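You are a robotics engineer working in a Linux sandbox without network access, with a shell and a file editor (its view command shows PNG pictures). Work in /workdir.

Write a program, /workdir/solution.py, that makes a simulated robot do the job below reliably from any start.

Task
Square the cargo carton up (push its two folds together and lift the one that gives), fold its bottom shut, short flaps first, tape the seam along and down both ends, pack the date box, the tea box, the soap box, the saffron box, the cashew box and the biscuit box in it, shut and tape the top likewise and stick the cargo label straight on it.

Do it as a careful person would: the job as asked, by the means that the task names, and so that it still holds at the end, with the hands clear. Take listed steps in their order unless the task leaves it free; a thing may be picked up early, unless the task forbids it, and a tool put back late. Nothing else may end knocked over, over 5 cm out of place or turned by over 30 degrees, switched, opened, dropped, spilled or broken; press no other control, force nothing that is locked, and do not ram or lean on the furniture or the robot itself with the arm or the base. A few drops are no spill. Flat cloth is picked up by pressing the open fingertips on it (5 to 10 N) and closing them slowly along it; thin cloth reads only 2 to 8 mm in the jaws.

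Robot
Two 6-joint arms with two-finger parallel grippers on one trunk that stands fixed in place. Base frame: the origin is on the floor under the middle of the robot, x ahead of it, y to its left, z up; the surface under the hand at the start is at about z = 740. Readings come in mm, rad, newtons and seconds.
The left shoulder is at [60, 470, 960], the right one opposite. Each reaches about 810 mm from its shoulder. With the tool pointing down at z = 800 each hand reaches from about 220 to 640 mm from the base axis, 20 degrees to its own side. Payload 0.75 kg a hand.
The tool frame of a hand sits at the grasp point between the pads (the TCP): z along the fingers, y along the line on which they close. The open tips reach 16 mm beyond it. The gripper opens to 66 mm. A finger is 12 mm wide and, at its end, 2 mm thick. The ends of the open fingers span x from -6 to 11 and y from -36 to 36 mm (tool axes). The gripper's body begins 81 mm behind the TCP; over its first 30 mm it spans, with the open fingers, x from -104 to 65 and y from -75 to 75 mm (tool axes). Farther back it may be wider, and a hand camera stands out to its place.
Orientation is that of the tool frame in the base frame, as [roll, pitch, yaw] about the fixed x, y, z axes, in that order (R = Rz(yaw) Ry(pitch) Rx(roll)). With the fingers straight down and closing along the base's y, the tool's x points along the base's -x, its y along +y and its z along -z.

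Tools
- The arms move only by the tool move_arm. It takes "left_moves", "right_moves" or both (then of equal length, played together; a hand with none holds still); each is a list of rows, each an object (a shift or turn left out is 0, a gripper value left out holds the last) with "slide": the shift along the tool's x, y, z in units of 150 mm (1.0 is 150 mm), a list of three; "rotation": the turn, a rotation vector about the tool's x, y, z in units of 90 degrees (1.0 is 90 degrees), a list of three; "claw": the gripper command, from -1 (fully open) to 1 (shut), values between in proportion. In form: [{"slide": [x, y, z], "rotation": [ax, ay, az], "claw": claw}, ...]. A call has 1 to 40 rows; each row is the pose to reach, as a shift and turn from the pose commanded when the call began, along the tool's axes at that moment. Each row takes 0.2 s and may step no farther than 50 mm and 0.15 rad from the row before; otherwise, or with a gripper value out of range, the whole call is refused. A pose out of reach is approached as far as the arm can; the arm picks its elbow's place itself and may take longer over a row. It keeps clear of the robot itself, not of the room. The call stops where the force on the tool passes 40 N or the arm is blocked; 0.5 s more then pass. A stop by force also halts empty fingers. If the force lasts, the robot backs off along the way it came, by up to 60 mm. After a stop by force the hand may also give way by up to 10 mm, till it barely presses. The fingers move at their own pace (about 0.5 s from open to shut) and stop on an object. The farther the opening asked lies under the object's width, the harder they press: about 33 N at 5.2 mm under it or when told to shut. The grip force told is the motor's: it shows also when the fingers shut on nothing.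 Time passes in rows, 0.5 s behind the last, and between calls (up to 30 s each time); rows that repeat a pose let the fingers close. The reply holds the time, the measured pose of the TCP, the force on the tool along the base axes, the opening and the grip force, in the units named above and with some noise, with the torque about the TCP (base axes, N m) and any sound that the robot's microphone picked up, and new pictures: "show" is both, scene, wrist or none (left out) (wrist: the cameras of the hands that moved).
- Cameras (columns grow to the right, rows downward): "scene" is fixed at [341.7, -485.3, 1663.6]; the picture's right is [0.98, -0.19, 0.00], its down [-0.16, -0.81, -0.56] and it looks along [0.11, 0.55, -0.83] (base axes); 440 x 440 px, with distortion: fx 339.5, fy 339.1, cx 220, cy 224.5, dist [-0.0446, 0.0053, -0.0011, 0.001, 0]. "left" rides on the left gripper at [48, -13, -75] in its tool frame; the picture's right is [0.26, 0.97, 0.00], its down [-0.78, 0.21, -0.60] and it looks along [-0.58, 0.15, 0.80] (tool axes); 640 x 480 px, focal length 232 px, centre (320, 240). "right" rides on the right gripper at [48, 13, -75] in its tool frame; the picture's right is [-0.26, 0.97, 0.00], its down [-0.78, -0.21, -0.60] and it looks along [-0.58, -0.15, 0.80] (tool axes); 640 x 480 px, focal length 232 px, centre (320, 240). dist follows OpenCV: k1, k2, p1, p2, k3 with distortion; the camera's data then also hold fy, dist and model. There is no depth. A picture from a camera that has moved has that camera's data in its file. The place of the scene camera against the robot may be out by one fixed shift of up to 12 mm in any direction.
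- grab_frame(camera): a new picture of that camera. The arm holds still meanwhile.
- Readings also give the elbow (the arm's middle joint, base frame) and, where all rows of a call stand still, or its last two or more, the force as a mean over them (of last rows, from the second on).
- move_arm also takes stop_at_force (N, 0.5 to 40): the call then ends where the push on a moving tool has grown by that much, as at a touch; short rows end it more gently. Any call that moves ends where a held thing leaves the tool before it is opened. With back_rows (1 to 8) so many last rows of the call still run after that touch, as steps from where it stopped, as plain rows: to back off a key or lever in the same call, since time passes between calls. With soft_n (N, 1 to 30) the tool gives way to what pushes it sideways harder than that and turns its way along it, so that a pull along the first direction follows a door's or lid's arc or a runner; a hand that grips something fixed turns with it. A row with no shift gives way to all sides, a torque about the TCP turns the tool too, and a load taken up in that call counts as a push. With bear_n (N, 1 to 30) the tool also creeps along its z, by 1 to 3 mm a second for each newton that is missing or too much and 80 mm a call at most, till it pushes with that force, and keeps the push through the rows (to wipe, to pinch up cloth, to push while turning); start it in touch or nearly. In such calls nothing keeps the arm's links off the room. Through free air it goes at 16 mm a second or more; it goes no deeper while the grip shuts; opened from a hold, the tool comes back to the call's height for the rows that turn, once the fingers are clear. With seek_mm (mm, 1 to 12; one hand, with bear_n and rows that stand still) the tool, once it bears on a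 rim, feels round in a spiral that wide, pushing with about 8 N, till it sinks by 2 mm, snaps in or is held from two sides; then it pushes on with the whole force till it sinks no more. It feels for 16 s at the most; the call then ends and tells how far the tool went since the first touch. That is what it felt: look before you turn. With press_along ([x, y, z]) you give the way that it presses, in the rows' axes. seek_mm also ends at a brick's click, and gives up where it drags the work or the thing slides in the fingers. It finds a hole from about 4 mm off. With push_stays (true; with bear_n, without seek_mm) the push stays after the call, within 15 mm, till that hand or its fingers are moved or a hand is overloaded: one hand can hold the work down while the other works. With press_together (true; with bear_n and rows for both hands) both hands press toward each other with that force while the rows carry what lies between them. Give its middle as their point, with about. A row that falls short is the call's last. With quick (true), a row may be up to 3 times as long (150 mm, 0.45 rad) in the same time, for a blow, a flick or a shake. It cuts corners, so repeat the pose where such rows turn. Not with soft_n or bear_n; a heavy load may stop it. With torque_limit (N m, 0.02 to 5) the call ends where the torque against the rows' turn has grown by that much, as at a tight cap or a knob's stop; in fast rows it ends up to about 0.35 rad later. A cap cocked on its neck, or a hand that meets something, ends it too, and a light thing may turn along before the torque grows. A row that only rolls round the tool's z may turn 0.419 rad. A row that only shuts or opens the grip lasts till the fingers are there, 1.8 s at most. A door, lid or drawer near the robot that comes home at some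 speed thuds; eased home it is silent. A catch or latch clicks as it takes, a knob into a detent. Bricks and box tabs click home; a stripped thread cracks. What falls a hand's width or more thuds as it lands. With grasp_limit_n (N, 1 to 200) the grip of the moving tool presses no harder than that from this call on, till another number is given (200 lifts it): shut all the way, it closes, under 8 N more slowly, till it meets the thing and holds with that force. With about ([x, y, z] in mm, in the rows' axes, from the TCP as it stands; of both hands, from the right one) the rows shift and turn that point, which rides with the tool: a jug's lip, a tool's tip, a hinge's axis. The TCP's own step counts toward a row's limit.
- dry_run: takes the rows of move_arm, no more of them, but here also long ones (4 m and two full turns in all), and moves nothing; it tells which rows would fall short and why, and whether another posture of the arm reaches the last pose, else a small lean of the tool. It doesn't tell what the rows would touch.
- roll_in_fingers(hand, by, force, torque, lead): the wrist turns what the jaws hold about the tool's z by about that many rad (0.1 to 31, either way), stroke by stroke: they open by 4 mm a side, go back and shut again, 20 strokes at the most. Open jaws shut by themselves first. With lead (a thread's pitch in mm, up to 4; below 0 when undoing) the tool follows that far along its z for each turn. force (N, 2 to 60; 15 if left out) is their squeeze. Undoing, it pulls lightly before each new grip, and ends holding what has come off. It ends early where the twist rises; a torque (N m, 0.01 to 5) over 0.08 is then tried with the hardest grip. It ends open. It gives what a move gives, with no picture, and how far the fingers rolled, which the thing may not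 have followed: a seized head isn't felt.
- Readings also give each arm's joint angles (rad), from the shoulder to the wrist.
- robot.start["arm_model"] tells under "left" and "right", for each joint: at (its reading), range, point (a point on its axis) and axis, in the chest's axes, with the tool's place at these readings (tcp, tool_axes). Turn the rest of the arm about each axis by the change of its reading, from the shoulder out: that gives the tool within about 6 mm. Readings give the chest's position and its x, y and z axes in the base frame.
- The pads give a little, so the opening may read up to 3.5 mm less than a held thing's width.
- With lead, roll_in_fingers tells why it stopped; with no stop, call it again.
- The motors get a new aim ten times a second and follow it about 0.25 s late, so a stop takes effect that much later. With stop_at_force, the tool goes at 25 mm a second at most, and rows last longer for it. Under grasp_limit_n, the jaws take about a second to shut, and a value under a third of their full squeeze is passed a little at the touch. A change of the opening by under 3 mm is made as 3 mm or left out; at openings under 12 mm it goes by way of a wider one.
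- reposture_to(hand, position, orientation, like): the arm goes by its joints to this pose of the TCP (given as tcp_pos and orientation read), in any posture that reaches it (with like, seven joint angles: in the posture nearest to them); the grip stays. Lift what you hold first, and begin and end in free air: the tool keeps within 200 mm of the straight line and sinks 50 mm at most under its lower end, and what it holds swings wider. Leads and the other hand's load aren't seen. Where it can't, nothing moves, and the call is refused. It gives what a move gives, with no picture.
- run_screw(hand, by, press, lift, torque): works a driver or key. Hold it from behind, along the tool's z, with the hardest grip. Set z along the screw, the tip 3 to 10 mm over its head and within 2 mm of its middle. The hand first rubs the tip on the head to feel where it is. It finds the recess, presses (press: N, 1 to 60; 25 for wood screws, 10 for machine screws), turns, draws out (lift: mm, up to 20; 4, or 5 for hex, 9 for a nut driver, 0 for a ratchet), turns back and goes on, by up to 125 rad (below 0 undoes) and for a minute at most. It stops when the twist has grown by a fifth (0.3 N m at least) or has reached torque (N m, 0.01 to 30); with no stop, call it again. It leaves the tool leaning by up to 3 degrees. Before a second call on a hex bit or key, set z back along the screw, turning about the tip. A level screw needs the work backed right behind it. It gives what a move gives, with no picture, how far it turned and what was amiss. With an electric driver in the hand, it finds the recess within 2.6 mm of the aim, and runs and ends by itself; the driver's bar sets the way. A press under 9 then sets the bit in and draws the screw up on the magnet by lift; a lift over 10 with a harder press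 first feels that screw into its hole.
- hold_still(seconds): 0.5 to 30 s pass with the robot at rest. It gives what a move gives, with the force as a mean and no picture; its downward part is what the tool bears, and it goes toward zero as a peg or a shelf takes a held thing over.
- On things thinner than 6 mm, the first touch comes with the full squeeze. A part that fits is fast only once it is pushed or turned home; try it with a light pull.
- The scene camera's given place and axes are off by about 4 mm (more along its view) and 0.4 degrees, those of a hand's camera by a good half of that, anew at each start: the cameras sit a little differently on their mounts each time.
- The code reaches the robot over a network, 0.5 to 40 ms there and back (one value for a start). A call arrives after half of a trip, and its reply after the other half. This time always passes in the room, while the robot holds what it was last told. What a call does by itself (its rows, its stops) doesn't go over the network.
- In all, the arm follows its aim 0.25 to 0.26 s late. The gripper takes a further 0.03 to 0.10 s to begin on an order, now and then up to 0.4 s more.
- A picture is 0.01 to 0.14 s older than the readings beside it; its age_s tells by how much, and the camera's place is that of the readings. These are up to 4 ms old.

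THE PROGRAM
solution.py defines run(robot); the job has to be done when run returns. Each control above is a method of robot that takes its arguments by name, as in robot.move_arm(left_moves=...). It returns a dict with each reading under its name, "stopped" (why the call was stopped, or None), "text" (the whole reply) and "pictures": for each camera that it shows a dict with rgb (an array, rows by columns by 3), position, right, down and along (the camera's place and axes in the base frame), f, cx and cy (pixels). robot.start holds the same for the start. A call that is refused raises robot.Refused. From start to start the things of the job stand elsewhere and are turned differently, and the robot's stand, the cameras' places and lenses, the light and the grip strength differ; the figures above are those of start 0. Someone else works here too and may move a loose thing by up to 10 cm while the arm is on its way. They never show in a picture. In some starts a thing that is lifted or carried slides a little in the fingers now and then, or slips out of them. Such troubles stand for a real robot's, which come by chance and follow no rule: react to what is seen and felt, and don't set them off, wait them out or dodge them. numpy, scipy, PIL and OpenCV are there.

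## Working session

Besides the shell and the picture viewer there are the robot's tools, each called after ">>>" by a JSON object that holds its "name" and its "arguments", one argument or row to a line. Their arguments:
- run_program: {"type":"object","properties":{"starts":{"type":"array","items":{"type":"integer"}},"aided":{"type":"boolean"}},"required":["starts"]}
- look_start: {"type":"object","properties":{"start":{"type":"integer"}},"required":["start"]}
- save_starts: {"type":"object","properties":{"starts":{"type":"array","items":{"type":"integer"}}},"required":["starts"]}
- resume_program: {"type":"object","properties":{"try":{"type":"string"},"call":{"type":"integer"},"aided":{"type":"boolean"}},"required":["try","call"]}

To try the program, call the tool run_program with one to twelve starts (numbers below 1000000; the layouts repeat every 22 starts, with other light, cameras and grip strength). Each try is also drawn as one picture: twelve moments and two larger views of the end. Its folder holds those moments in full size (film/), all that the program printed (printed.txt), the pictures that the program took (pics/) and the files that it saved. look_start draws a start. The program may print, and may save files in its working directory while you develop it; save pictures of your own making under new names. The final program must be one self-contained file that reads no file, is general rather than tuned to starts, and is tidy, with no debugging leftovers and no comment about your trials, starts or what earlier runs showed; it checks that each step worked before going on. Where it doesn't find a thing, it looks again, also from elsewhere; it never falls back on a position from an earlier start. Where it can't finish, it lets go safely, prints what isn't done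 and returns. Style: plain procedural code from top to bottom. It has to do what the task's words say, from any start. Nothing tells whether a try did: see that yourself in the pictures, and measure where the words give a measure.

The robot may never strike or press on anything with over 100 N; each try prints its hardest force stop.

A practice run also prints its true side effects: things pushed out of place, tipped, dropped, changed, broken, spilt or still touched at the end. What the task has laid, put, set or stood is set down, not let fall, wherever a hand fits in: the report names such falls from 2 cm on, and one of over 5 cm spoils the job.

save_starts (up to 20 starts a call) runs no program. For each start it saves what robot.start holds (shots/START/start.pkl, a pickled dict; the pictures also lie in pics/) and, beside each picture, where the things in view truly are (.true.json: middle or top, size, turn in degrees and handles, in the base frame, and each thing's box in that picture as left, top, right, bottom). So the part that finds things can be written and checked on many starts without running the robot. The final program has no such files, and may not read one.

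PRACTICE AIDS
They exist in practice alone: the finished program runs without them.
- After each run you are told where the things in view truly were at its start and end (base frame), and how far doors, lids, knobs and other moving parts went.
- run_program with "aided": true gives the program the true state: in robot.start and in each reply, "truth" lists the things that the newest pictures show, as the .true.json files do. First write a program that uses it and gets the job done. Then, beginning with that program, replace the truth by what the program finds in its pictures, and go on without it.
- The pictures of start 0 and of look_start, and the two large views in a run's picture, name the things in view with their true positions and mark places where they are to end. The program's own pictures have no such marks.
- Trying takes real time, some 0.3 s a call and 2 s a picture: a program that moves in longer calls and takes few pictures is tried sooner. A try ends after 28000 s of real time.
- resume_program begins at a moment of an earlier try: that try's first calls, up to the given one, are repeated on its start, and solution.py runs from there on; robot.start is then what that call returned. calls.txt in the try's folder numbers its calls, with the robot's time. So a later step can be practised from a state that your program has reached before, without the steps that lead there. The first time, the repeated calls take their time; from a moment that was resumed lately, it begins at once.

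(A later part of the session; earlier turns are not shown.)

>>> {"name": "run_program", "arguments": {
  "starts": [208,209,210,211,212,213,214,215,216,217,218,219]
}}

```text
start 208: the program ran to its end; ended at 1273 s after 520 calls; force stops 0; side effects: none; picture: runs/122_start208/film.png
truly, at the start (base frame, mm): cargo carton middle [464.0, 135.0, 742.0], turned -81.0 degrees; date box middle [304.0, 358.0, 758.0], turned 167.0 degrees; cargo carton inside top [420.0, 127.0, 828.0], turned -81.0 degrees; tea box middle [302.0, 529.0, 760.0], turned 18.0 degrees; soap box middle [516.0, 559.0, 755.0], turned 137.0 degrees; saffron box middle [488.0, 324.0, 751.0], turned -160.0 degrees; cashew box middle [672.0, 368.0, 759.0], turned -86.0 degrees; biscuit box middle [462.0, 410.0, 757.0], turned -14.0 degrees; cargo label middle [356.0, -259.0, 815.0], turned -108.0 degrees; cargo carton back bottom flap middle [400.0, -48.0, 752.0], turned to 0.0 degrees (shut 90.0, open 0.0); cargo carton front bottom flap middle [372.0, 119.0, 742.0], turned to 0.0 degrees (shut 90.0, open 0.0); cargo carton left bottom flap middle [370.0, 155.0, 749.0], turned to 0.0 degrees (shut 90.0, open 0.0); cargo carton back wall middle [492.0, -33.0, 752.0], turned to 178.0 degrees (shut 90.0, open 0.0); cargo carton left wall middle [459.0, 169.0, 749.0], turned to 2.0 degrees (shut 90.0, open 0.0); label feeder middle [381.0, -267.0, 777.0], turned -108.0 degrees; cargo carton back top flap middle [585.0, -17.0, 752.0], turned to 0.0 degrees (shut 90.0, open 0.0)
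truly, at the end (base frame, mm): cargo carton middle [451.0, 35.0, 792.0], turned -32.0 degrees; cargo label middle [381.0, -73.0, 845.0], turned 60.0 degrees; label feeder middle [381.0, -267.0, 777.0], turned -108.0 degrees; red tape gun middle [600.0, -393.0, 769.0], turned 99.0 degrees; cargo carton back wall middle [360.0, -113.0, 792.0], turned to 90.5 degrees (shut 90.0, open 0.0); cargo carton back top flap middle [383.0, -77.0, 843.0], turned to 90.2 degrees (shut 90.0, open 0.0); cargo carton right top flap middle [472.0, -81.0, 839.0], turned to 90.0 degrees (shut 90.0, open 0.0)
truly, parts that move: cargo carton back bottom flap turns from 90 (shut) to 0 (open) degrees: 0 at the start, -2.6 to 90.3 on the way, 90 at the end; cargo carton front bottom flap turns from 90 (shut) to 0 (open) degrees: 0 at the start, -1.5 to 90.3 on the way, 90 at the end; cargo carton left bottom flap turns from 90 (shut) to 0 (open) degrees: 0 at the start, 0 to 111.1 on the way, 89.7 at the end; cargo carton back wall turns from 90 (shut) to 0 (open) degrees: 178 at the start, 45 to 178 on the way, 90.5 at the end; cargo carton left wall turns from 90 (shut) to 0 (open) degrees: 2 at the start, 2 to 108.1 on the way, 89.5 at the end; cargo carton back top flap turns from 90 (shut) to 0 (open) degrees: 0 at the start, -1.5 to 90.3 on the way, 90.2 at the end; cargo carton left top flap turns from 90 (shut) to 0 (open) degrees: 0 at the start, 0 to 112.5 on the way, 90 at the end; cargo carton front top flap turns from 90 (shut) to 0 (open) degrees: 0 at the start, 0 to 90.3 on the way, 90.2 at the end
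The carton is packed, taped and labelled.

start 209: the program ran to its end; ended at 1124 s after 481 calls; force stops 0; side effects: none; picture: runs/122_start209/film.png
truly, at the start (base frame, mm): cargo carton middle [311.0, 112.0, 742.0], turned -89.0 degrees; date box middle [289.0, 348.0, 758.0], turned -81.0 degrees; cargo carton inside top [266.0, 112.0, 828.0], turned -89.0 degrees; tea box middle [246.0, 534.0, 760.0], turned -135.0 degrees; soap box middle [415.0, 323.0, 755.0], turned -93.0 degrees; saffron box middle [369.0, 468.0, 751.0], turned -90.0 degrees; cashew box middle [502.0, 336.0, 759.0], turned 113.0 degrees; biscuit box middle [506.0, 547.0, 757.0], turned 141.0 degrees; cargo label middle [298.0, -289.0, 815.0], turned -71.0 degrees; cargo carton back wall middle [312.0, -58.0, 752.0], turned to 178.0 degrees (shut 90.0, open 0.0); cargo carton back bottom flap middle [218.0, -58.0, 752.0], turned to 0.0 degrees (shut 90.0, open 0.0); cargo carton back top flap middle [406.0, -57.0, 752.0], turned to 0.0 degrees (shut 90.0, open 0.0); cargo carton front bottom flap middle [217.0, 111.0, 742.0], turned to 0.0 degrees (shut 90.0, open 0.0); cargo carton left wall middle [310.0, 147.0, 749.0], turned to 2.0 degrees (shut 90.0, open 0.0); cargo carton left bottom flap middle [220.0, 147.0, 749.0], turned to 0.0 degrees (shut 90.0, open 0.0); cargo carton front top flap middle [405.0, 113.0, 742.0], turned to 0.0 degrees (shut 90.0, open 0.0)
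truly, at the end (base frame, mm): cargo label middle [383.0, -81.0, 845.0], turned 57.0 degrees; label feeder middle [323.0, -281.0, 777.0], turned -71.0 degrees; cargo carton back wall middle [357.0, -118.0, 792.0], turned to 90.6 degrees (shut 90.0, open 0.0); cargo carton back top flap middle [381.0, -82.0, 843.0], turned to 90.2 degrees (shut 90.0, open 0.0); red tape gun middle [608.0, -378.0, 769.0], turned 68.0 degrees; cargo carton right top flap middle [470.0, -88.0, 839.0], turned to 90.0 degrees (shut 90.0, open 0.0); cargo carton right wall middle [506.0, -111.0, 792.0], turned to 89.4 degrees (shut 90.0, open 0.0)
truly, parts that move: cargo carton back wall turns from 90 (shut) to 0 (open) degrees: 178 at the start, 45 to 178 on the way, 90.6 at the end; cargo carton back bottom flap turns from 90 (shut) to 0 (open) degrees: 0 at the start, -2.7 to 90.3 on the way, 90 at the end; cargo carton back top flap turns from 90 (shut) to 0 (open) degrees: 0 at the start, -1.3 to 90.3 on the way, 90.2 at the end; cargo carton front bottom flap turns from 90 (shut) to 0 (open) degrees: 0 at the start, -1.4 to 90.3 on the way, 90 at the end; cargo carton left wall turns from 90 (shut) to 0 (open) degrees: 2 at the start, 2 to 108.4 on the way, 89.4 at the end; cargo carton left bottom flap turns from 90 (shut) to 0 (open) degrees: 0 at the start, 0 to 106.8 on the way, 89.7 at the end; cargo carton front top flap turns from 90 (shut) to 0 (open) degrees: 0 at the start, 0 to 90.3 on the way, 90.2 at the end; cargo carton left top flap turns from 90 (shut) to 0 (open) degrees: 0 at the start, 0 to 107.9 on the way, 90 at the end
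The carton is packed, taped and labelled.

start 210: the program ran to its end; ended at 1268 s after 528 calls; force stops 0; side effects: none; picture: runs/122_start210/film.png
truly, at the start (base frame, mm): cargo carton middle [376.0, 77.0, 742.0], turned -76.0 degrees; date box middle [337.0, 309.0, 758.0], turned -19.0 degrees; cargo carton inside top [333.0, 66.0, 828.0], turned -76.0 degrees; tea box middle [338.0, 442.0, 760.0], turned -9.0 degrees; soap box middle [392.0, 540.0, 755.0], turned -132.0 degrees; saffron box middle [554.0, 480.0, 751.0], turned -97.0 degrees; cashew box middle [465.0, 319.0, 759.0], turned -86.0 degrees; biscuit box middle [613.0, 360.0, 757.0], turned 22.0 degrees; cargo label middle [321.0, -319.0, 815.0], turned -60.0 degrees; cargo carton front bottom flap middle [285.0, 54.0, 742.0], turned to 0.0 degrees (shut 90.0, open 0.0); cargo carton left bottom flap middle [280.0, 89.0, 749.0], turned to 0.0 degrees (shut 90.0, open 0.0); cargo carton left wall middle [367.0, 111.0, 749.0], turned to 2.0 degrees (shut 90.0, open 0.0); cargo carton back bottom flap middle [327.0, -111.0, 752.0], turned to 0.0 degrees (shut 90.0, open 0.0); cargo carton back wall middle [418.0, -88.0, 752.0], turned to 178.0 degrees (shut 90.0, open 0.0); cargo carton right wall middle [427.0, -122.0, 745.0], turned to 2.0 degrees (shut 90.0, open 0.0); cargo carton left top flap middle [454.0, 133.0, 749.0], turned to 0.0 degrees (shut 90.0, open 0.0)
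truly, at the end (base frame, mm): cargo label middle [387.0, -81.0, 845.0], turned 58.0 degrees; label feeder middle [343.0, -306.0, 777.0], turned -60.0 degrees; red tape gun middle [559.0, -415.0, 769.0], turned 103.0 degrees; cargo carton back wall middle [365.0, -121.0, 792.0], turned to 90.6 degrees (shut 90.0, open 0.0); cargo carton back top flap middle [388.0, -84.0, 843.0], turned to 90.3 degrees (shut 90.0, open 0.0); cargo carton right top flap middle [477.0, -89.0, 839.0], turned to 90.0 degrees (shut 90.0, open 0.0); cargo carton right wall middle [514.0, -112.0, 792.0], turned to 89.4 degrees (shut 90.0, open 0.0)
truly, parts that move: cargo carton front bottom flap turns from 90 (shut) to 0 (open) degrees: 0 at the start, -1.4 to 90.3 on the way, 90 at the end; cargo carton left bottom flap turns from 90 (shut) to 0 (open) degrees: 0 at the start, 0 to 116.8 on the way, 89.7 at the end; cargo carton left wall turns from 90 (shut) to 0 (open) degrees: 2 at the start, 2 to 135 on the way, 89.4 at the end; cargo carton back bottom flap turns from 90 (shut) to 0 (open) degrees: 0 at the start, -2.9 to 90.3 on the way, 90 at the end; cargo carton back wall turns from 90 (shut) to 0 (open) degrees: 178 at the start, 45 to 178 on the way, 90.6 at the end; cargo carton right wall turns from 90 (shut) to 0 (open) degrees: 2 at the start, 2 to 135 on the way, 89.4 at the end; cargo carton left top flap turns from 90 (shut) to 0 (open) degrees: 0 at the start, 0 to 116 on the way, 90 at the end; cargo carton front top flap turns from 90 (shut) to 0 (open) degrees: 0 at the start, -1.3 to 90.3 on the way, 90.2 at the end
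The carton is packed, taped and labelled.

start 211: the program ran to its end; ended at 597 s after 232 calls; force stops 0; side effects: none; picture: runs/122_start211/film.png
truly, at the start (base frame, mm): date box middle [479.0, 538.0, 758.0], turned 166.0 degrees; cargo carton inside top [425.0, 135.0, 828.0], turned -90.0 degrees; tea box middle [357.0, 393.0, 760.0], turned 179.0 degrees; soap box middle [395.0, 310.0, 755.0], turned -21.0 degrees; saffron box middle [651.0, 513.0, 751.0], turned -160.0 degrees; cashew box middle [545.0, 437.0, 759.0], turned -111.0 degrees; biscuit box middle [653.0, 427.0, 757.0], turned 173.0 degrees; cargo label middle [370.0, -265.0, 815.0], turned -90.0 degrees; cargo carton back bottom flap middle [376.0, -35.0, 752.0], turned to 0.0 degrees (shut 90.0, open 0.0); cargo carton front bottom flap middle [376.0, 135.0, 742.0], turned to 0.0 degrees (shut 90.0, open 0.0); cargo carton back wall middle [470.0, -35.0, 752.0], turned to 178.0 degrees (shut 90.0, open 0.0); cargo carton left bottom flap middle [380.0, 170.0, 749.0], turned to 0.0 degrees (shut 90.0, open 0.0); cargo carton left wall middle [470.0, 170.0, 749.0], turned to 2.0 degrees (shut 90.0, open 0.0); label feeder middle [396.0, -265.0, 777.0], turned -90.0 degrees; cargo carton back top flap middle [564.0, -35.0, 752.0], turned to 0.0 degrees (shut 90.0, open 0.0); cargo carton front top flap middle [564.0, 135.0, 742.0], turned to 0.0 degrees (shut 90.0, open 0.0)
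truly, at the end (base frame, mm): cargo carton middle [352.0, -109.0, 876.0], turned -31.0 degrees; date box middle [479.0, 538.0, 758.0], turned 166.0 degrees; cargo carton inside top [396.0, -35.0, 921.0], turned -31.0 degrees; tea box middle [357.0, 393.0, 760.0], turned 179.0 degrees; soap box middle [395.0, 310.0, 755.0], turned -21.0 degrees; saffron box middle [651.0, 513.0, 751.0], turned -160.0 degrees; cashew box middle [545.0, 437.0, 759.0], turned -111.0 degrees; biscuit box middle [653.0, 427.0, 757.0], turned 173.0 degrees; cargo label middle [370.0, -265.0, 815.0], turned -90.0 degrees; label feeder middle [396.0, -265.0, 777.0], turned -90.0 degrees; cargo carton front bottom flap middle [374.0, -72.0, 927.0], turned to 90.2 degrees (shut 90.0, open 0.0); cargo carton right bottom flap middle [467.0, -76.0, 923.0], turned to 90.0 degrees (shut 90.0, open 0.0); cargo carton front top flap middle [352.0, -109.0, 783.0], turned to 0.8 degrees (shut 90.0, open 0.0); cargo carton right wall middle [504.0, -99.0, 876.0], turned to 87.8 degrees (shut 90.0, open 0.0); cargo carton left wall middle [295.0, 26.0, 876.0], turned to 87.8 degrees (shut 90.0, open 0.0); cargo carton left bottom flap middle [331.0, 3.0, 923.0], turned to 90.0 degrees (shut 90.0, open 0.0)
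truly, parts that move: cargo carton back bottom flap turns from 90 (shut) to 0 (open) degrees: 0 at the start, -2.7 to 90.3 on the way, 90.3 at the end; cargo carton front bottom flap turns from 90 (shut) to 0 (open) degrees: 0 at the start, -1.5 to 90.3 on the way, 90.2 at the end; cargo carton back wall turns from 90 (shut) to 0 (open) degrees: 178 at the start, 45 to 178 on the way, 92.2 at the end; cargo carton left bottom flap turns from 90 (shut) to 0 (open) degrees: 0 at the start, 0 to 110.1 on the way, 90 at the end; cargo carton left wall turns from 90 (shut) to 0 (open) degrees: 2 at the start, 2 to 109.2 on the way, 87.8 at the end; cargo carton back top flap turns from 90 (shut) to 0 (open) degrees: 0 at the start, -1.3 to 0 on the way, -1.3 at the end; cargo carton front top flap turns from 90 (shut) to 0 (open) degrees: 0 at the start, 0 to 5 on the way, 0.8 at the end; cargo carton left top flap turns from 90 (shut) to 0 (open) degrees: 0 at the start, 0 to 0 on the way, 0 at the end
Stopped, as a pose is out of the right arm's reach. Not done: taping the bottom, turning it over, packing, turning it for shutting, shutting the top, taping the top, labelling, putting the tape gun back.

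start 212: the program ran to its end; ended at 1149 s after 480 calls; force stops 0; side effects: none; picture: runs/122_start212/film.png
truly, at the start (base frame, mm): cargo carton middle [513.0, 170.0, 742.0], turned -89.0 degrees; date box middle [296.0, 331.0, 758.0], turned 13.0 degrees; tea box middle [477.0, 539.0, 760.0], turned -108.0 degrees; soap box middle [312.0, 448.0, 755.0], turned 37.0 degrees; saffron box middle [417.0, 385.0, 751.0], turned -177.0 degrees; cashew box middle [555.0, 346.0, 759.0], turned 10.0 degrees; biscuit box middle [633.0, 425.0, 757.0], turned 176.0 degrees; cargo label middle [312.0, -309.0, 815.0], turned -67.0 degrees; cargo carton back bottom flap middle [421.0, -1.0, 752.0], turned to 0.0 degrees (shut 90.0, open 0.0); cargo carton back wall middle [515.0, 1.0, 752.0], turned to 178.0 degrees (shut 90.0, open 0.0); cargo carton front bottom flap middle [419.0, 169.0, 742.0], turned to 0.0 degrees (shut 90.0, open 0.0); cargo carton left bottom flap middle [423.0, 205.0, 749.0], turned to 0.0 degrees (shut 90.0, open 0.0); cargo carton back top flap middle [609.0, 2.0, 752.0], turned to 0.0 degrees (shut 90.0, open 0.0); cargo carton left wall middle [513.0, 206.0, 749.0], turned to 2.0 degrees (shut 90.0, open 0.0); label feeder middle [336.0, -298.0, 777.0], turned -67.0 degrees; cargo carton front top flap middle [607.0, 171.0, 742.0], turned to 0.0 degrees (shut 90.0, open 0.0)
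truly, at the end (base frame, mm): cargo carton middle [450.0, 32.0, 792.0], turned -32.0 degrees; cargo label middle [381.0, -77.0, 845.0], turned 58.0 degrees; label feeder middle [336.0, -298.0, 777.0], turned -67.0 degrees; red tape gun middle [534.0, -324.0, 769.0], turned 73.0 degrees; cargo carton back wall middle [358.0, -115.0, 792.0], turned to 90.5 degrees (shut 90.0, open 0.0); cargo carton back top flap middle [381.0, -79.0, 843.0], turned to 90.2 degrees (shut 90.0, open 0.0); cargo carton right top flap middle [470.0, -84.0, 839.0], turned to 90.0 degrees (shut 90.0, open 0.0)
truly, parts that move: cargo carton back bottom flap turns from 90 (shut) to 0 (open) degrees: 0 at the start, -2.6 to 90.3 on the way, 90 at the end; cargo carton back wall turns from 90 (shut) to 0 (open) degrees: 178 at the start, 45 to 178 on the way, 90.5 at the end; cargo carton front bottom flap turns from 90 (shut) to 0 (open) degrees: 0 at the start, -1.5 to 90.3 on the way, 90 at the end; cargo carton left bottom flap turns from 90 (shut) to 0 (open) degrees: 0 at the start, 0 to 110 on the way, 89.7 at the end; cargo carton back top flap turns from 90 (shut) to 0 (open) degrees: 0 at the start, -2.1 to 90.3 on the way, 90.2 at the end; cargo carton left wall turns from 90 (shut) to 0 (open) degrees: 2 at the start, 2 to 135 on the way, 89.5 at the end; cargo carton front top flap turns from 90 (shut) to 0 (open) degrees: 0 at the start, 0 to 90.3 on the way, 90.2 at the end; cargo carton left top flap turns from 90 (shut) to 0 (open) degrees: 0 at the start, 0 to 110.5 on the way, 90 at the end
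The carton is packed, taped and labelled.

start 213: the program ran to its end; ended at 1114 s after 487 calls; force stops 0; side effects: none; picture: runs/122_start213/film.png
truly, at the start (base frame, mm): cargo carton middle [370.0, 135.0, 742.0], turned -90.0 degrees; date box middle [543.0, 393.0, 758.0], turned -116.0 degrees; cargo carton inside top [325.0, 135.0, 828.0], turned -90.0 degrees; tea box middle [430.0, 392.0, 760.0], turned 12.0 degrees; soap box middle [392.0, 303.0, 755.0], turned -179.0 degrees; saffron box middle [273.0, 359.0, 751.0], turned 15.0 degrees; cashew box middle [484.0, 522.0, 759.0], turned -122.0 degrees; biscuit box middle [263.0, 542.0, 757.0], turned -77.0 degrees; cargo label middle [270.0, -265.0, 815.0], turned -90.0 degrees; cargo carton back bottom flap middle [276.0, -35.0, 752.0], turned to 0.0 degrees (shut 90.0, open 0.0); cargo carton back wall middle [370.0, -35.0, 752.0], turned to 178.0 degrees (shut 90.0, open 0.0); cargo carton front bottom flap middle [276.0, 135.0, 742.0], turned to 0.0 degrees (shut 90.0, open 0.0); cargo carton left bottom flap middle [280.0, 170.0, 749.0], turned to 0.0 degrees (shut 90.0, open 0.0); cargo carton left wall middle [370.0, 170.0, 749.0], turned to 2.0 degrees (shut 90.0, open 0.0); cargo carton back top flap middle [464.0, -35.0, 752.0], turned to 0.0 degrees (shut 90.0, open 0.0); cargo carton front top flap middle [464.0, 135.0, 742.0], turned to 0.0 degrees (shut 90.0, open 0.0)
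truly, at the end (base frame, mm): cargo carton middle [445.0, 27.0, 792.0], turned -31.0 degrees; cargo label middle [375.0, -85.0, 845.0], turned 59.0 degrees; label feeder middle [296.0, -265.0, 777.0], turned -90.0 degrees; red tape gun middle [522.0, -373.0, 769.0], turned 80.0 degrees; cargo carton back wall middle [355.0, -122.0, 792.0], turned to 90.5 degrees (shut 90.0, open 0.0); cargo carton back top flap middle [378.0, -86.0, 843.0], turned to 90.3 degrees (shut 90.0, open 0.0); cargo carton right top flap middle [467.0, -89.0, 839.0], turned to 90.0 degrees (shut 90.0, open 0.0)
truly, parts that move: cargo carton back bottom flap turns from 90 (shut) to 0 (open) degrees: 0 at the start, -2.6 to 90.3 on the way, 90 at the end; cargo carton back wall turns from 90 (shut) to 0 (open) degrees: 178 at the start, 45 to 178 on the way, 90.5 at the end; cargo carton front bottom flap turns from 90 (shut) to 0 (open) degrees: 0 at the start, -1.5 to 90.3 on the way, 90 at the end; cargo carton left bottom flap turns from 90 (shut) to 0 (open) degrees: 0 at the start, 0 to 110.4 on the way, 89.7 at the end; cargo carton left wall turns from 90 (shut) to 0 (open) degrees: 2 at the start, 2 to 108.6 on the way, 89.5 at the end; cargo carton back top flap turns from 90 (shut) to 0 (open) degrees: 0 at the start, -1.3 to 90.3 on the way, 90.3 at the end; cargo carton front top flap turns from 90 (shut) to 0 (open) degrees: 0 at the start, 0 to 90.3 on the way, 90.2 at the end; cargo carton left top flap turns from 90 (shut) to 0 (open) degrees: 0 at the start, 0 to 113.8 on the way, 90 at the end
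The carton is packed, taped and labelled.

start 214: the program ran to its end; ended at 1128 s after 514 calls; force stops 0; side effects: none; picture: runs/122_start214/film.png
truly, at the start (base frame, mm): cargo carton middle [379.0, 94.0, 742.0], turned -62.0 degrees; date box middle [321.0, 297.0, 758.0], turned -12.0 degrees; cargo carton inside top [340.0, 73.0, 828.0], turned -62.0 degrees; tea box middle [330.0, 413.0, 760.0], turned -136.0 degrees; soap box middle [448.0, 299.0, 755.0], turned 9.0 degrees; saffron box middle [430.0, 470.0, 751.0], turned -7.0 degrees; cashew box middle [532.0, 422.0, 759.0], turned -59.0 degrees; biscuit box middle [701.0, 401.0, 757.0], turned -116.0 degrees; cargo label middle [303.0, -315.0, 815.0], turned -76.0 degrees; cargo carton front bottom flap middle [296.0, 50.0, 742.0], turned to 0.0 degrees (shut 90.0, open 0.0); cargo carton left bottom flap middle [283.0, 82.0, 749.0], turned to 0.0 degrees (shut 90.0, open 0.0); cargo carton left wall middle [362.0, 125.0, 749.0], turned to 2.0 degrees (shut 90.0, open 0.0); cargo carton back bottom flap middle [377.0, -100.0, 752.0], turned to 0.0 degrees (shut 90.0, open 0.0); cargo carton back wall middle [460.0, -55.0, 752.0], turned to 178.0 degrees (shut 90.0, open 0.0); cargo carton right bottom flap middle [397.0, -129.0, 745.0], turned to -0.0 degrees (shut 90.0, open 0.0); cargo carton right wall middle [476.0, -86.0, 745.0], turned to 2.0 degrees (shut 90.0, open 0.0)
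truly, at the end (base frame, mm): cargo label middle [371.0, -79.0, 845.0], turned 57.0 degrees; label feeder middle [328.0, -309.0, 777.0], turned -76.0 degrees; red tape gun middle [541.0, -389.0, 769.0], turned 68.0 degrees; cargo carton back wall middle [343.0, -116.0, 792.0], turned to 90.5 degrees (shut 90.0, open 0.0); cargo carton back top flap middle [367.0, -80.0, 843.0], turned to 90.2 degrees (shut 90.0, open 0.0); cargo carton right top flap middle [456.0, -87.0, 839.0], turned to 90.0 degrees (shut 90.0, open 0.0); cargo carton right wall middle [492.0, -111.0, 792.0], turned to 89.5 degrees (shut 90.0, open 0.0)
truly, parts that move: cargo carton front bottom flap turns from 90 (shut) to 0 (open) degrees: 0 at the start, -1.5 to 90.3 on the way, 90 at the end; cargo carton left bottom flap turns from 90 (shut) to 0 (open) degrees: 0 at the start, 0 to 112.3 on the way, 89.7 at the end; cargo carton left wall turns from 90 (shut) to 0 (open) degrees: 2 at the start, 2 to 135 on the way, 89.5 at the end; cargo carton back bottom flap turns from 90 (shut) to 0 (open) degrees: 0 at the start, -2.7 to 90.3 on the way, 90 at the end; cargo carton back wall turns from 90 (shut) to 0 (open) degrees: 178 at the start, 45 to 178 on the way, 90.5 at the end; cargo carton right bottom flap turns from 90 (shut) to 0 (open) degrees: -0 at the start, -0 to 112.2 on the way, 89.7 at the end; cargo carton right wall turns from 90 (shut) to 0 (open) degrees: 2 at the start, 2 to 135 on the way, 89.5 at the end; cargo carton left top flap turns from 90 (shut) to 0 (open) degrees: 0 at the start, 0 to 110.8 on the way, 90 at the end
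The carton is packed, taped and labelled.

start 215: the program ran to its end; ended at 1112 s after 478 calls; force stops 0; side effects: none; picture: runs/122_start215/film.png
truly, at the start (base frame, mm): cargo carton middle [470.0, 135.0, 742.0], turned -90.0 degrees; date box middle [499.0, 539.0, 758.0], turned 81.0 degrees; cargo carton inside top [425.0, 135.0, 828.0], turned -90.0 degrees; tea box middle [314.0, 501.0, 760.0], turned -101.0 degrees; soap box middle [408.0, 320.0, 755.0], turned 5.0 degrees; saffron box middle [636.0, 523.0, 751.0], turned 153.0 degrees; cashew box middle [503.0, 422.0, 759.0], turned 122.0 degrees; biscuit box middle [656.0, 339.0, 757.0], turned -107.0 degrees; cargo label middle [370.0, -265.0, 815.0], turned -90.0 degrees; cargo carton back bottom flap middle [376.0, -35.0, 752.0], turned to 0.0 degrees (shut 90.0, open 0.0); cargo carton front bottom flap middle [376.0, 135.0, 742.0], turned to 0.0 degrees (shut 90.0, open 0.0); cargo carton back wall middle [470.0, -35.0, 752.0], turned to 178.0 degrees (shut 90.0, open 0.0); cargo carton left bottom flap middle [380.0, 170.0, 749.0], turned to 0.0 degrees (shut 90.0, open 0.0); cargo carton left wall middle [470.0, 170.0, 749.0], turned to 2.0 degrees (shut 90.0, open 0.0); label feeder middle [396.0, -265.0, 777.0], turned -90.0 degrees; cargo carton back top flap middle [564.0, -35.0, 752.0], turned to 0.0 degrees (shut 90.0, open 0.0)
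truly, at the end (base frame, mm): cargo label middle [378.0, -84.0, 846.0], turned 58.0 degrees; label feeder middle [396.0, -265.0, 777.0], turned -90.0 degrees; cargo carton back wall middle [353.0, -121.0, 792.0], turned to 90.5 degrees (shut 90.0, open 0.0); cargo carton back top flap middle [376.0, -84.0, 843.0], turned to 90.2 degrees (shut 90.0, open 0.0); red tape gun middle [618.0, -376.0, 769.0], turned 80.0 degrees; cargo carton right top flap middle [465.0, -88.0, 839.0], turned to 90.0 degrees (shut 90.0, open 0.0)
truly, parts that move: cargo carton back bottom flap turns from 90 (shut) to 0 (open) degrees: 0 at the start, -2.6 to 90.3 on the way, 90 at the end; cargo carton front bottom flap turns from 90 (shut) to 0 (open) degrees: 0 at the start, -1.5 to 90.3 on the way, 90 at the end; cargo carton back wall turns from 90 (shut) to 0 (open) degrees: 178 at the start, 45 to 178 on the way, 90.5 at the end; cargo carton left bottom flap turns from 90 (shut) to 0 (open) degrees: 0 at the start, 0 to 108.1 on the way, 89.7 at the end; cargo carton left wall turns from 90 (shut) to 0 (open) degrees: 2 at the start, 2 to 111.9 on the way, 89.5 at the end; cargo carton back top flap turns from 90 (shut) to 0 (open) degrees: 0 at the start, -2 to 90.3 on the way, 90.2 at the end; cargo carton left top flap turns from 90 (shut) to 0 (open) degrees: 0 at the start, 0 to 109.2 on the way, 90 at the end; cargo carton front top flap turns from 90 (shut) to 0 (open) degrees: 0 at the start, -0.8 to 90.3 on the way, 90.2 at the end
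The carton is packed, taped and labelled.

start 216: the program ran to its end; ended at 1103 s after 494 calls; force stops 0; side effects: none; picture: runs/122_start216/film.png
truly, at the start (base frame, mm): cargo carton middle [383.0, 102.0, 742.0], turned -86.0 degrees; date box middle [331.0, 334.0, 758.0], turned 96.0 degrees; cargo carton inside top [339.0, 99.0, 828.0], turned -86.0 degrees; tea box middle [611.0, 442.0, 760.0], turned 66.0 degrees; soap box middle [308.0, 450.0, 755.0], turned -153.0 degrees; saffron box middle [509.0, 341.0, 751.0], turned -74.0 degrees; cashew box middle [619.0, 306.0, 759.0], turned 99.0 degrees; biscuit box middle [453.0, 475.0, 757.0], turned -20.0 degrees; cargo label middle [292.0, -286.0, 815.0], turned -101.0 degrees; cargo carton front bottom flap middle [289.0, 96.0, 742.0], turned to 0.0 degrees (shut 90.0, open 0.0); cargo carton back bottom flap middle [300.0, -74.0, 752.0], turned to 0.0 degrees (shut 90.0, open 0.0); cargo carton left bottom flap middle [291.0, 131.0, 749.0], turned to 0.0 degrees (shut 90.0, open 0.0); cargo carton back wall middle [394.0, -68.0, 752.0], turned to 178.0 degrees (shut 90.0, open 0.0); cargo carton left wall middle [381.0, 137.0, 749.0], turned to 2.0 degrees (shut 90.0, open 0.0); cargo carton right bottom flap middle [306.0, -109.0, 745.0], turned to -0.0 degrees (shut 90.0, open 0.0); cargo carton right wall middle [396.0, -103.0, 745.0], turned to 2.0 degrees (shut 90.0, open 0.0)
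truly, at the end (base frame, mm): cargo label middle [392.0, -83.0, 845.0], turned 57.0 degrees; label feeder middle [318.0, -291.0, 777.0], turned -101.0 degrees; red tape gun middle [526.0, -394.0, 769.0], turned 88.0 degrees; cargo carton back wall middle [367.0, -120.0, 792.0], turned to 90.7 degrees (shut 90.0, open 0.0); cargo carton back top flap middle [390.0, -84.0, 843.0], turned to 90.2 degrees (shut 90.0, open 0.0); cargo carton right top flap middle [479.0, -89.0, 839.0], turned to 90.0 degrees (shut 90.0, open 0.0); cargo carton right wall middle [516.0, -112.0, 792.0], turned to 89.3 degrees (shut 90.0, open 0.0)
truly, parts that move: cargo carton front bottom flap turns from 90 (shut) to 0 (open) degrees: 0 at the start, -1.5 to 90.3 on the way, 90 at the end; cargo carton back bottom flap turns from 90 (shut) to 0 (open) degrees: 0 at the start, -2.6 to 90.3 on the way, 90 at the end; cargo carton left bottom flap turns from 90 (shut) to 0 (open) degrees: 0 at the start, 0 to 112.1 on the way, 89.7 at the end; cargo carton back wall turns from 90 (shut) to 0 (open) degrees: 178 at the start, 45 to 178 on the way, 90.7 at the end; cargo carton left wall turns from 90 (shut) to 0 (open) degrees: 2 at the start, 2 to 108.8 on the way, 89.3 at the end; cargo carton right bottom flap turns from 90 (shut) to 0 (open) degrees: -0 at the start, -0 to 111.8 on the way, 89.7 at the end; cargo carton right wall turns from 90 (shut) to 0 (open) degrees: 2 at the start, 2 to 135 on the way, 89.3 at the end; cargo carton left top flap turns from 90 (shut) to 0 (open) degrees: 0 at the start, 0 to 111.8 on the way, 90 at the end
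The carton is packed, taped and labelled.

start 217: the program ran to its end; ended at 1209 s after 502 calls; force stops 0; side effects: none; picture: runs/122_start217/film.png
truly, at the start (base frame, mm): cargo carton middle [431.0, 49.0, 742.0], turned -86.0 degrees; date box middle [582.0, 430.0, 758.0], turned 165.0 degrees; cargo carton inside top [387.0, 46.0, 828.0], turned -86.0 degrees; tea box middle [388.0, 330.0, 760.0], turned 153.0 degrees; soap box middle [521.0, 283.0, 755.0], turned -1.0 degrees; saffron box middle [428.0, 425.0, 751.0], turned 74.0 degrees; cashew box middle [697.0, 258.0, 759.0], turned 9.0 degrees; biscuit box middle [639.0, 337.0, 757.0], turned 14.0 degrees; cargo label middle [377.0, -334.0, 815.0], turned -95.0 degrees; cargo carton front bottom flap middle [338.0, 42.0, 742.0], turned to 0.0 degrees (shut 90.0, open 0.0); cargo carton left bottom flap middle [339.0, 78.0, 749.0], turned to 0.0 degrees (shut 90.0, open 0.0); cargo carton back bottom flap middle [350.0, -127.0, 752.0], turned to 0.0 degrees (shut 90.0, open 0.0); cargo carton left wall middle [429.0, 84.0, 749.0], turned to 2.0 degrees (shut 90.0, open 0.0); cargo carton back wall middle [444.0, -120.0, 752.0], turned to 178.0 degrees (shut 90.0, open 0.0); cargo carton left top flap middle [518.0, 91.0, 749.0], turned to 0.0 degrees (shut 90.0, open 0.0); cargo carton front top flap middle [525.0, 56.0, 742.0], turned to 0.0 degrees (shut 90.0, open 0.0)
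truly, at the end (base frame, mm): cargo carton middle [452.0, 23.0, 792.0], turned -34.0 degrees; cargo label middle [374.0, -80.0, 845.0], turned 56.0 degrees; label feeder middle [403.0, -336.0, 777.0], turned -95.0 degrees; cargo carton back wall middle [356.0, -122.0, 792.0], turned to 90.6 degrees (shut 90.0, open 0.0); cargo carton back top flap middle [380.0, -86.0, 843.0], turned to 90.3 degrees (shut 90.0, open 0.0); cargo carton right top flap middle [469.0, -94.0, 839.0], turned to 90.0 degrees (shut 90.0, open 0.0); red tape gun middle [634.0, -453.0, 769.0], turned 80.0 degrees; cargo carton right wall middle [505.0, -118.0, 792.0], turned to 89.4 degrees (shut 90.0, open 0.0)
truly, parts that move: cargo carton front bottom flap turns from 90 (shut) to 0 (open) degrees: 0 at the start, -1.5 to 90.3 on the way, 90 at the end; cargo carton left bottom flap turns from 90 (shut) to 0 (open) degrees: 0 at the start, 0 to 112.9 on the way, 89.7 at the end; cargo carton back bottom flap turns from 90 (shut) to 0 (open) degrees: 0 at the start, -2.6 to 90.3 on the way, 90 at the end; cargo carton left wall turns from 90 (shut) to 0 (open) degrees: 2 at the start, 2 to 103.9 on the way, 89.4 at the end; cargo carton back wall turns from 90 (shut) to 0 (open) degrees: 178 at the start, 45 to 178 on the way, 90.6 at the end; cargo carton left top flap turns from 90 (shut) to 0 (open) degrees: 0 at the start, 0 to 114.9 on the way, 90 at the end; cargo carton front top flap turns from 90 (shut) to 0 (open) degrees: 0 at the start, 0 to 90.3 on the way, 90.2 at the end; cargo carton right bottom flap turns from 90 (shut) to 0 (open) degrees: -0 at the start, -0 to 111.5 on the way, 89.7 at the end
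The carton is packed, taped and labelled.

start 218: the program ran to its end; ended at 1174 s after 493 calls; force stops 0; side effects: none; picture: runs/122_start218/film.png
truly, at the start (base frame, mm): cargo carton middle [439.0, 153.0, 742.0], turned -100.0 degrees; date box middle [391.0, 388.0, 758.0], turned -61.0 degrees; cargo carton inside top [396.0, 160.0, 828.0], turned -100.0 degrees; tea box middle [373.0, 505.0, 760.0], turned 17.0 degrees; soap box middle [687.0, 483.0, 755.0], turned -165.0 degrees; saffron box middle [568.0, 435.0, 751.0], turned 22.0 degrees; cashew box middle [731.0, 336.0, 759.0], turned -92.0 degrees; biscuit box middle [596.0, 323.0, 757.0], turned -136.0 degrees; cargo label middle [379.0, -295.0, 815.0], turned -70.0 degrees; cargo carton back bottom flap middle [317.0, 2.0, 752.0], turned to 0.0 degrees (shut 90.0, open 0.0); cargo carton back wall middle [410.0, -15.0, 752.0], turned to 178.0 degrees (shut 90.0, open 0.0); cargo carton front bottom flap middle [347.0, 169.0, 742.0], turned to 0.0 degrees (shut 90.0, open 0.0); cargo carton left bottom flap middle [357.0, 203.0, 749.0], turned to 0.0 degrees (shut 90.0, open 0.0); cargo carton back top flap middle [502.0, -31.0, 752.0], turned to 0.0 degrees (shut 90.0, open 0.0); cargo carton left wall middle [446.0, 187.0, 749.0], turned to 2.0 degrees (shut 90.0, open 0.0); cargo carton front top flap middle [532.0, 136.0, 742.0], turned to 0.0 degrees (shut 90.0, open 0.0)
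truly, at the end (base frame, mm): cargo carton middle [446.0, 31.0, 792.0], turned -34.0 degrees; cargo label middle [372.0, -77.0, 845.0], turned 56.0 degrees; label feeder middle [403.0, -286.0, 777.0], turned -70.0 degrees; cargo carton back wall middle [350.0, -114.0, 792.0], turned to 90.5 degrees (shut 90.0, open 0.0); cargo carton back top flap middle [374.0, -78.0, 843.0], turned to 90.2 degrees (shut 90.0, open 0.0); red tape gun middle [578.0, -316.0, 769.0], turned 81.0 degrees; cargo carton right top flap middle [464.0, -85.0, 839.0], turned to 90.0 degrees (shut 90.0, open 0.0); cargo carton right wall middle [499.0, -109.0, 792.0], turned to 89.5 degrees (shut 90.0, open 0.0)
truly, parts that move: cargo carton back bottom flap turns from 90 (shut) to 0 (open) degrees: 0 at the start, -2.7 to 90.3 on the way, 90 at the end; cargo carton back wall turns from 90 (shut) to 0 (open) degrees: 178 at the start, 45 to 178 on the way, 90.5 at the end; cargo carton front bottom flap turns from 90 (shut) to 0 (open) degrees: 0 at the start, -1.5 to 90.3 on the way, 90 at the end; cargo carton left bottom flap turns from 90 (shut) to 0 (open) degrees: 0 at the start, 0 to 108.1 on the way, 89.7 at the end; cargo carton back top flap turns from 90 (shut) to 0 (open) degrees: 0 at the start, -4.7 to 90.3 on the way, 90.2 at the end; cargo carton left wall turns from 90 (shut) to 0 (open) degrees: 2 at the start, 2 to 110.3 on the way, 89.5 at the end; cargo carton front top flap turns from 90 (shut) to 0 (open) degrees: 0 at the start, -0.2 to 90.3 on the way, 90.2 at the end; cargo carton left top flap turns from 90 (shut) to 0 (open) degrees: 0 at the start, -0.1 to 112.1 on the way, 90 at the end
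The carton is packed, taped and labelled.

start 219: the program ran to its end; ended at 1048 s after 482 calls; force stops 0; side effects: none; picture: runs/122_start219/film.png
truly, at the start (base frame, mm): cargo carton middle [470.0, 135.0, 742.0], turned -90.0 degrees; date box middle [329.0, 341.0, 758.0], turned -93.0 degrees; cargo carton inside top [425.0, 135.0, 828.0], turned -90.0 degrees; tea box middle [386.0, 504.0, 760.0], turned -139.0 degrees; soap box middle [451.0, 349.0, 755.0], turned 174.0 degrees; saffron box middle [551.0, 522.0, 751.0], turned -87.0 degrees; cashew box middle [651.0, 165.0, 759.0], turned -84.0 degrees; biscuit box middle [638.0, 405.0, 757.0], turned 150.0 degrees; cargo label middle [370.0, -265.0, 815.0], turned -90.0 degrees; cargo carton back bottom flap middle [376.0, -35.0, 752.0], turned to 0.0 degrees (shut 90.0, open 0.0); cargo carton right bottom flap middle [380.0, -70.0, 745.0], turned to -0.0 degrees (shut 90.0, open 0.0); cargo carton front bottom flap middle [376.0, 135.0, 742.0], turned to 0.0 degrees (shut 90.0, open 0.0); cargo carton left bottom flap middle [380.0, 170.0, 749.0], turned to 0.0 degrees (shut 90.0, open 0.0); cargo carton back wall middle [470.0, -35.0, 752.0], turned to 178.0 degrees (shut 90.0, open 0.0); cargo carton right wall middle [470.0, -70.0, 745.0], turned to 2.0 degrees (shut 90.0, open 0.0); cargo carton left wall middle [470.0, 170.0, 749.0], turned to 2.0 degrees (shut 90.0, open 0.0)
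truly, at the end (base frame, mm): cargo label middle [377.0, -77.0, 845.0], turned 57.0 degrees; label feeder middle [396.0, -265.0, 777.0], turned -90.0 degrees; cargo carton back wall middle [357.0, -113.0, 792.0], turned to 90.5 degrees (shut 90.0, open 0.0); cargo carton back top flap middle [380.0, -77.0, 843.0], turned to 90.2 degrees (shut 90.0, open 0.0); red tape gun middle [626.0, -377.0, 769.0], turned 80.0 degrees; cargo carton right top flap middle [469.0, -83.0, 839.0], turned to 90.0 degrees (shut 90.0, open 0.0)
truly, parts that move: cargo carton back bottom flap turns from 90 (shut) to 0 (open) degrees: 0 at the start, -2.6 to 90.3 on the way, 90 at the end; cargo carton right bottom flap turns from 90 (shut) to 0 (open) degrees: -0 at the start, -0 to 111.2 on the way, 89.7 at the end; cargo carton front bottom flap turns from 90 (shut) to 0 (open) degrees: 0 at the start, -1.5 to 90.3 on the way, 90 at the end; cargo carton left bottom flap turns from 90 (shut) to 0 (open) degrees: 0 at the start, 0 to 111.3 on the way, 89.7 at the end; cargo carton back wall turns from 90 (shut) to 0 (open) degrees: 178 at the start, 45 to 178 on the way, 90.5 at the end; cargo carton right wall turns from 90 (shut) to 0 (open) degrees: 2 at the start, 2 to 135 on the way, 89.5 at the end; cargo carton left wall turns from 90 (shut) to 0 (open) degrees: 2 at the start, 2 to 110.4 on the way, 89.5 at the end; cargo carton left top flap turns from 90 (shut) to 0 (open) degrees: 0 at the start, 0 to 111.1 on the way, 90 at the end
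The carton is packed, taped and labelled.
```

```bash
cd /workdir; ls runs/122_start211; cat runs/122_start211/printed.txt; tail -60 runs/122_start211/calls.txt | cut -c1-160; ls runs/122_start211/pics | tail -30
```

```text
calls.txt
film
film.png
pics
printed.txt
solution.py
Stopped, as a pose is out of the right arm's reach. Not done: taping the bottom, turning it over, packing, turning it for shutting, shutting the top, taping the top, labelling, putting the tape gun back.
173 365.5 s grab_frame
174 365.5 s grab_frame
175 365.6 s grab_frame
176 367.2 s move_arm
177 371.1 s move_arm
178 373.9 s move_arm
179 373.9 s grab_frame
180 373.9 s grab_frame
181 374.0 s grab_frame
182 376.0 s move_arm
183 379.2 s move_arm
184 382.9 s move_arm
185 382.9 s grab_frame
186 384.8 s move_arm
187 389.0 s move_arm
188 394.2 s move_arm
189 402.4 s move_arm
190 402.4 s grab_frame
191 411.1 s move_arm
192 412.1 s move_arm
193 417.0 s move_arm
194 418.4 s move_arm
195 421.7 s move_arm
196 423.6 s move_arm
197 426.6 s move_arm
198 431.3 s move_arm
199 433.9 s move_arm
200 438.8 s move_arm
201 442.0 s move_arm
202 451.2 s move_arm
203 452.6 s move_arm
204 455.1 s hold_still
205 455.1 s grab_frame
206 455.1 s grab_frame
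207 485.3 s move_arm
208 485.4 s grab_frame
209 491.5 s move_arm
210 491.5 s grab_frame
211 496.4 s move_arm
212 496.4 s grab_frame
213 496.4 s grab_frame
214 496.5 s grab_frame
215 496.6 s grab_frame
216 500.0 s move_arm
217 500.0 s grab_frame
218 536.8 s move_arm
219 536.8 s grab_frame
220 536.9 s grab_frame
221 558.4 s move_arm
222 560.6 s move_arm
223 565.1 s move_arm
224 566.3 s move_arm
225 566.3 s grab_frame
226 566.3 s grab_frame
227 587.6 s move_arm
228 589.4 s move_arm
229 590.7 s move_arm
230 592.0 s move_arm
231 593.8 s move_arm
232 596.7 s move_arm
215_right.json
215_right.png
221_right.json
221_right.png
238_scene.json
238_scene.png
239_right.json
239_right.png
242_right.json
242_right.png
244_left.json
244_left.png
246_right.json
246_right.png
247_scene.json
247_scene.png
248_left.json
248_left.png
249_right.json
249_right.png
251_scene.json
251_scene.png
254_scene.json
254_scene.png
255_right.json
255_right.png
261_scene.json
261_scene.png
262_right.json
262_right.png
```

View /workdir/runs/122_start211/film.png

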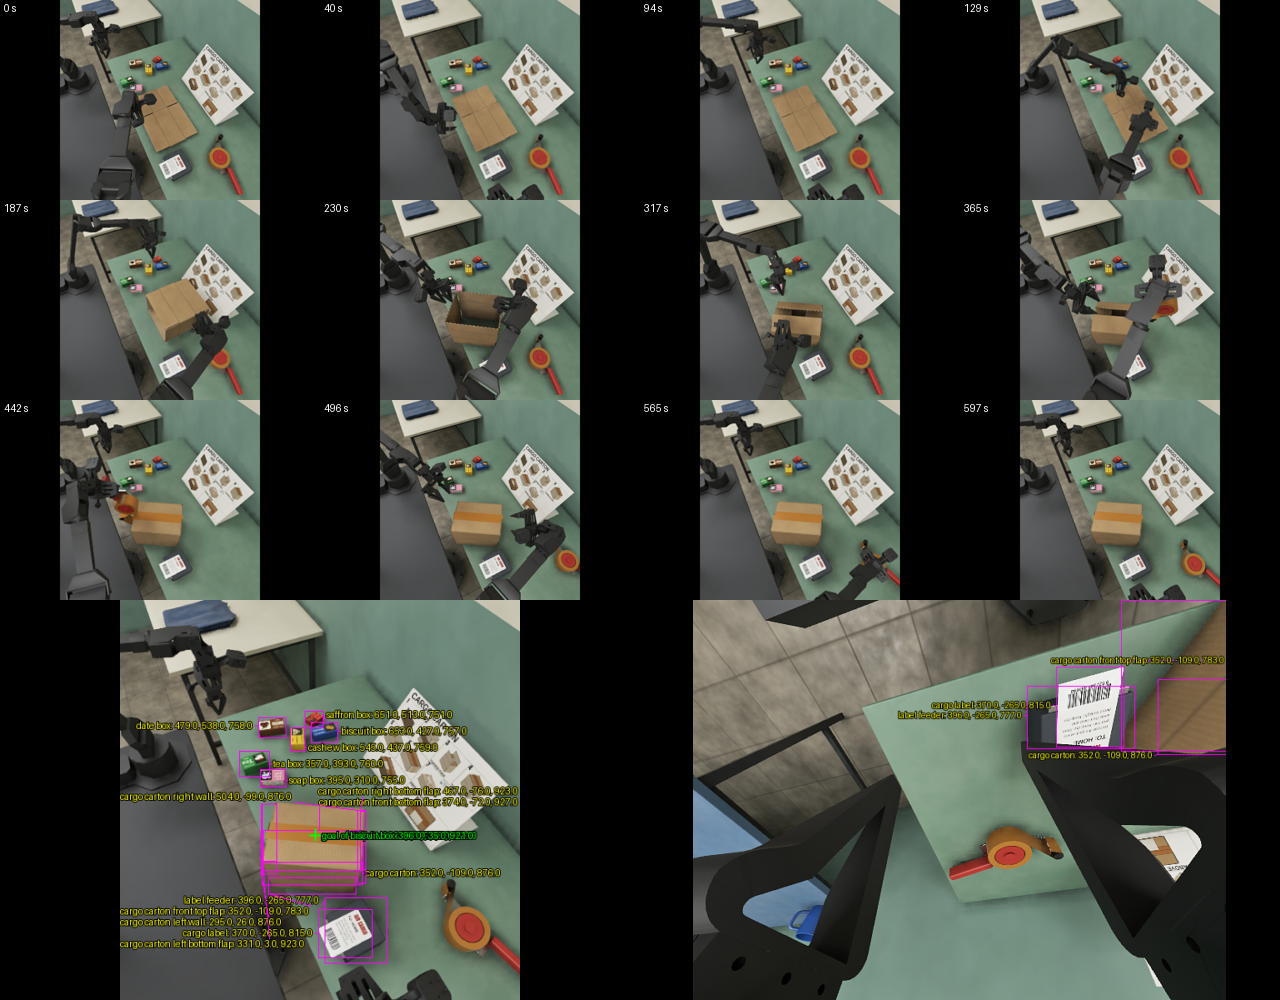

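```bash
cd /workdir; dev/b.sh "STOP='flip'"; sed -n 120,209p src/p3.py
```

```text
    if locate(name, hand, shoot('scene', *paths)) > leeway:
        return False
    PLACE.setdefault(name + ' at first', PLACE[name])
    if aim_of(hand) is not hover:
        travel(hand, *path, gap=gap)
    return missed(hand) < 15


def survey():
    for hand in HANDS:
        ARM[hand] = {}
        carry(hand)
        resync(hand)
    ROOM['table'] = [block((700, 0, TABLE - 20), np.eye(3), (500, 900, 20))]
    ROOM['unseen'] = [block((700, 0, TABLE), np.eye(3), (500, 900, 80))]
    ROOM['leaflet'] = [block((900, 0, TABLE), np.eye(3), (240, 340, 270))]
    calibrate()
    views = sweep('left') + sweep('right') + shoot('scene')
    by_the_wall = search(views, [(LEAFLET, lambda view: colour(view, 'white'))], range(-25, 26, 5), (720, 0), (140, 400))
    score, place = find(views, *THINGS['leaflet'][0], by_the_wall)
    if score > 0.35:
        note_place('leaflet', place)
    for name in ('gun', 'label'):
        locate(name, 'right', views)
    park('right')
    for name in BOXES:
        locate(name, 'left', views)
    del ROOM['unseen']


def see_carton(lies=False):
    """Bring the carton's place and skew up to date, searching for it if need be. Tells the angles of the upper flaps."""
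    old = dict(CARTON)

    def state(values):
        if lies:
            return dict(old, **dict(zip(('middle', 'axes', 'skew'), lying(*values[:4]))))
        return dict(old, middle=np.r_[values[:2], old['middle'][2]], axes=rz(values[2]), skew=values[3], upper=values[4:])

    def model(values):
        return carton_blocks(**state(values))

    braced = max(old['upper'][0], old['upper'][2], *old['lower']) > 75
    if lies:
        guess, doubt = np.r_[PLACE['carton'], old['skew']], [20, 20, 6, 20]
    else:
        guess = np.r_[old['middle'][:2], heading(old['axes']), 0 if braced else old['skew'], old['upper']]
        doubt = [20, 20, 6, 1.5 if braced else 6] + [8 if angle < 80 else 1 for angle in old['upper']]

    def fitted(skew=None):
        start = guess.copy()
        if skew is not None:
            start[3] = skew
            shape = [(c - TABLE * UP, R, half) for c, R, half in model(np.r_[0, 0, 0, start[3:]])]
            start[:3] = search(views, [(shape, lambda view: colour(view, 'brown') - colour(view, 'table'))],
                               guess[2] + np.arange(-48, 49, 6), guess[:2], (160, 160))
        values = fit(views, model, start, doubt, card_in_room, (20, 10, 5, 3))
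        return agreement(views, model(values), card_in_room), values

    views = [without_loads(view) for view in shoot('scene', *HANDS)]
    for attempt in range(3):
        score, values = fitted()
        if score < 0.75:
            skews = (0, 30, 60, FLAT_SKEW) if lies else (guess[3],)
            score, values = max([(score, values)] + [fitted(skew) for skew in skews], key=lambda x: x[0])
        if score > 0.62:
            PLACE['carton'] = values[:3]
            note_carton(**dict(state(values), upper=old['upper']))
            return values[4:]
        for hand in HANDS:
            if attempt < 2 and not len(ARM[hand]['held']) and not norm(aim_of(hand)[2]):
                views += map(without_loads, look(hand, old['middle'] + [-100 * attempt, -220 * MIRROR[hand], 300], old['middle']))
    need(False, 'the carton is not to be seen as it should be')


def lack_of_room(hand, poses, gap, without=(), wanted=12):
    """How badly the poses suit an arm: zero if it follows them at ease and keeps clear of the room."""
    run = best_run(hand, poses)[1]
    if run is None:
        return 1000.0
    stretch = max(norm(turn_of(pose[1].T @ eased(hand, pose)[1])) for pose in poses)
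    return strain(run) + 2 * stretch + sum(max(0, wanted - room_for(hand, q, gap, without + HANDS)) for q in run)


def crowding(blocks, wanted=15, own='carton'):
    """By how much the blocks of a thing come too near to the other things."""
    others = BEAM + [b for name, thing in ROOM.items() if name not in (own, 'table') for b in thing]
    return max(0, wanted - min(distances(points_of(a, (-1, 1), 3), b).min() for a, b in ((blocks, others), (others, blocks))))
```

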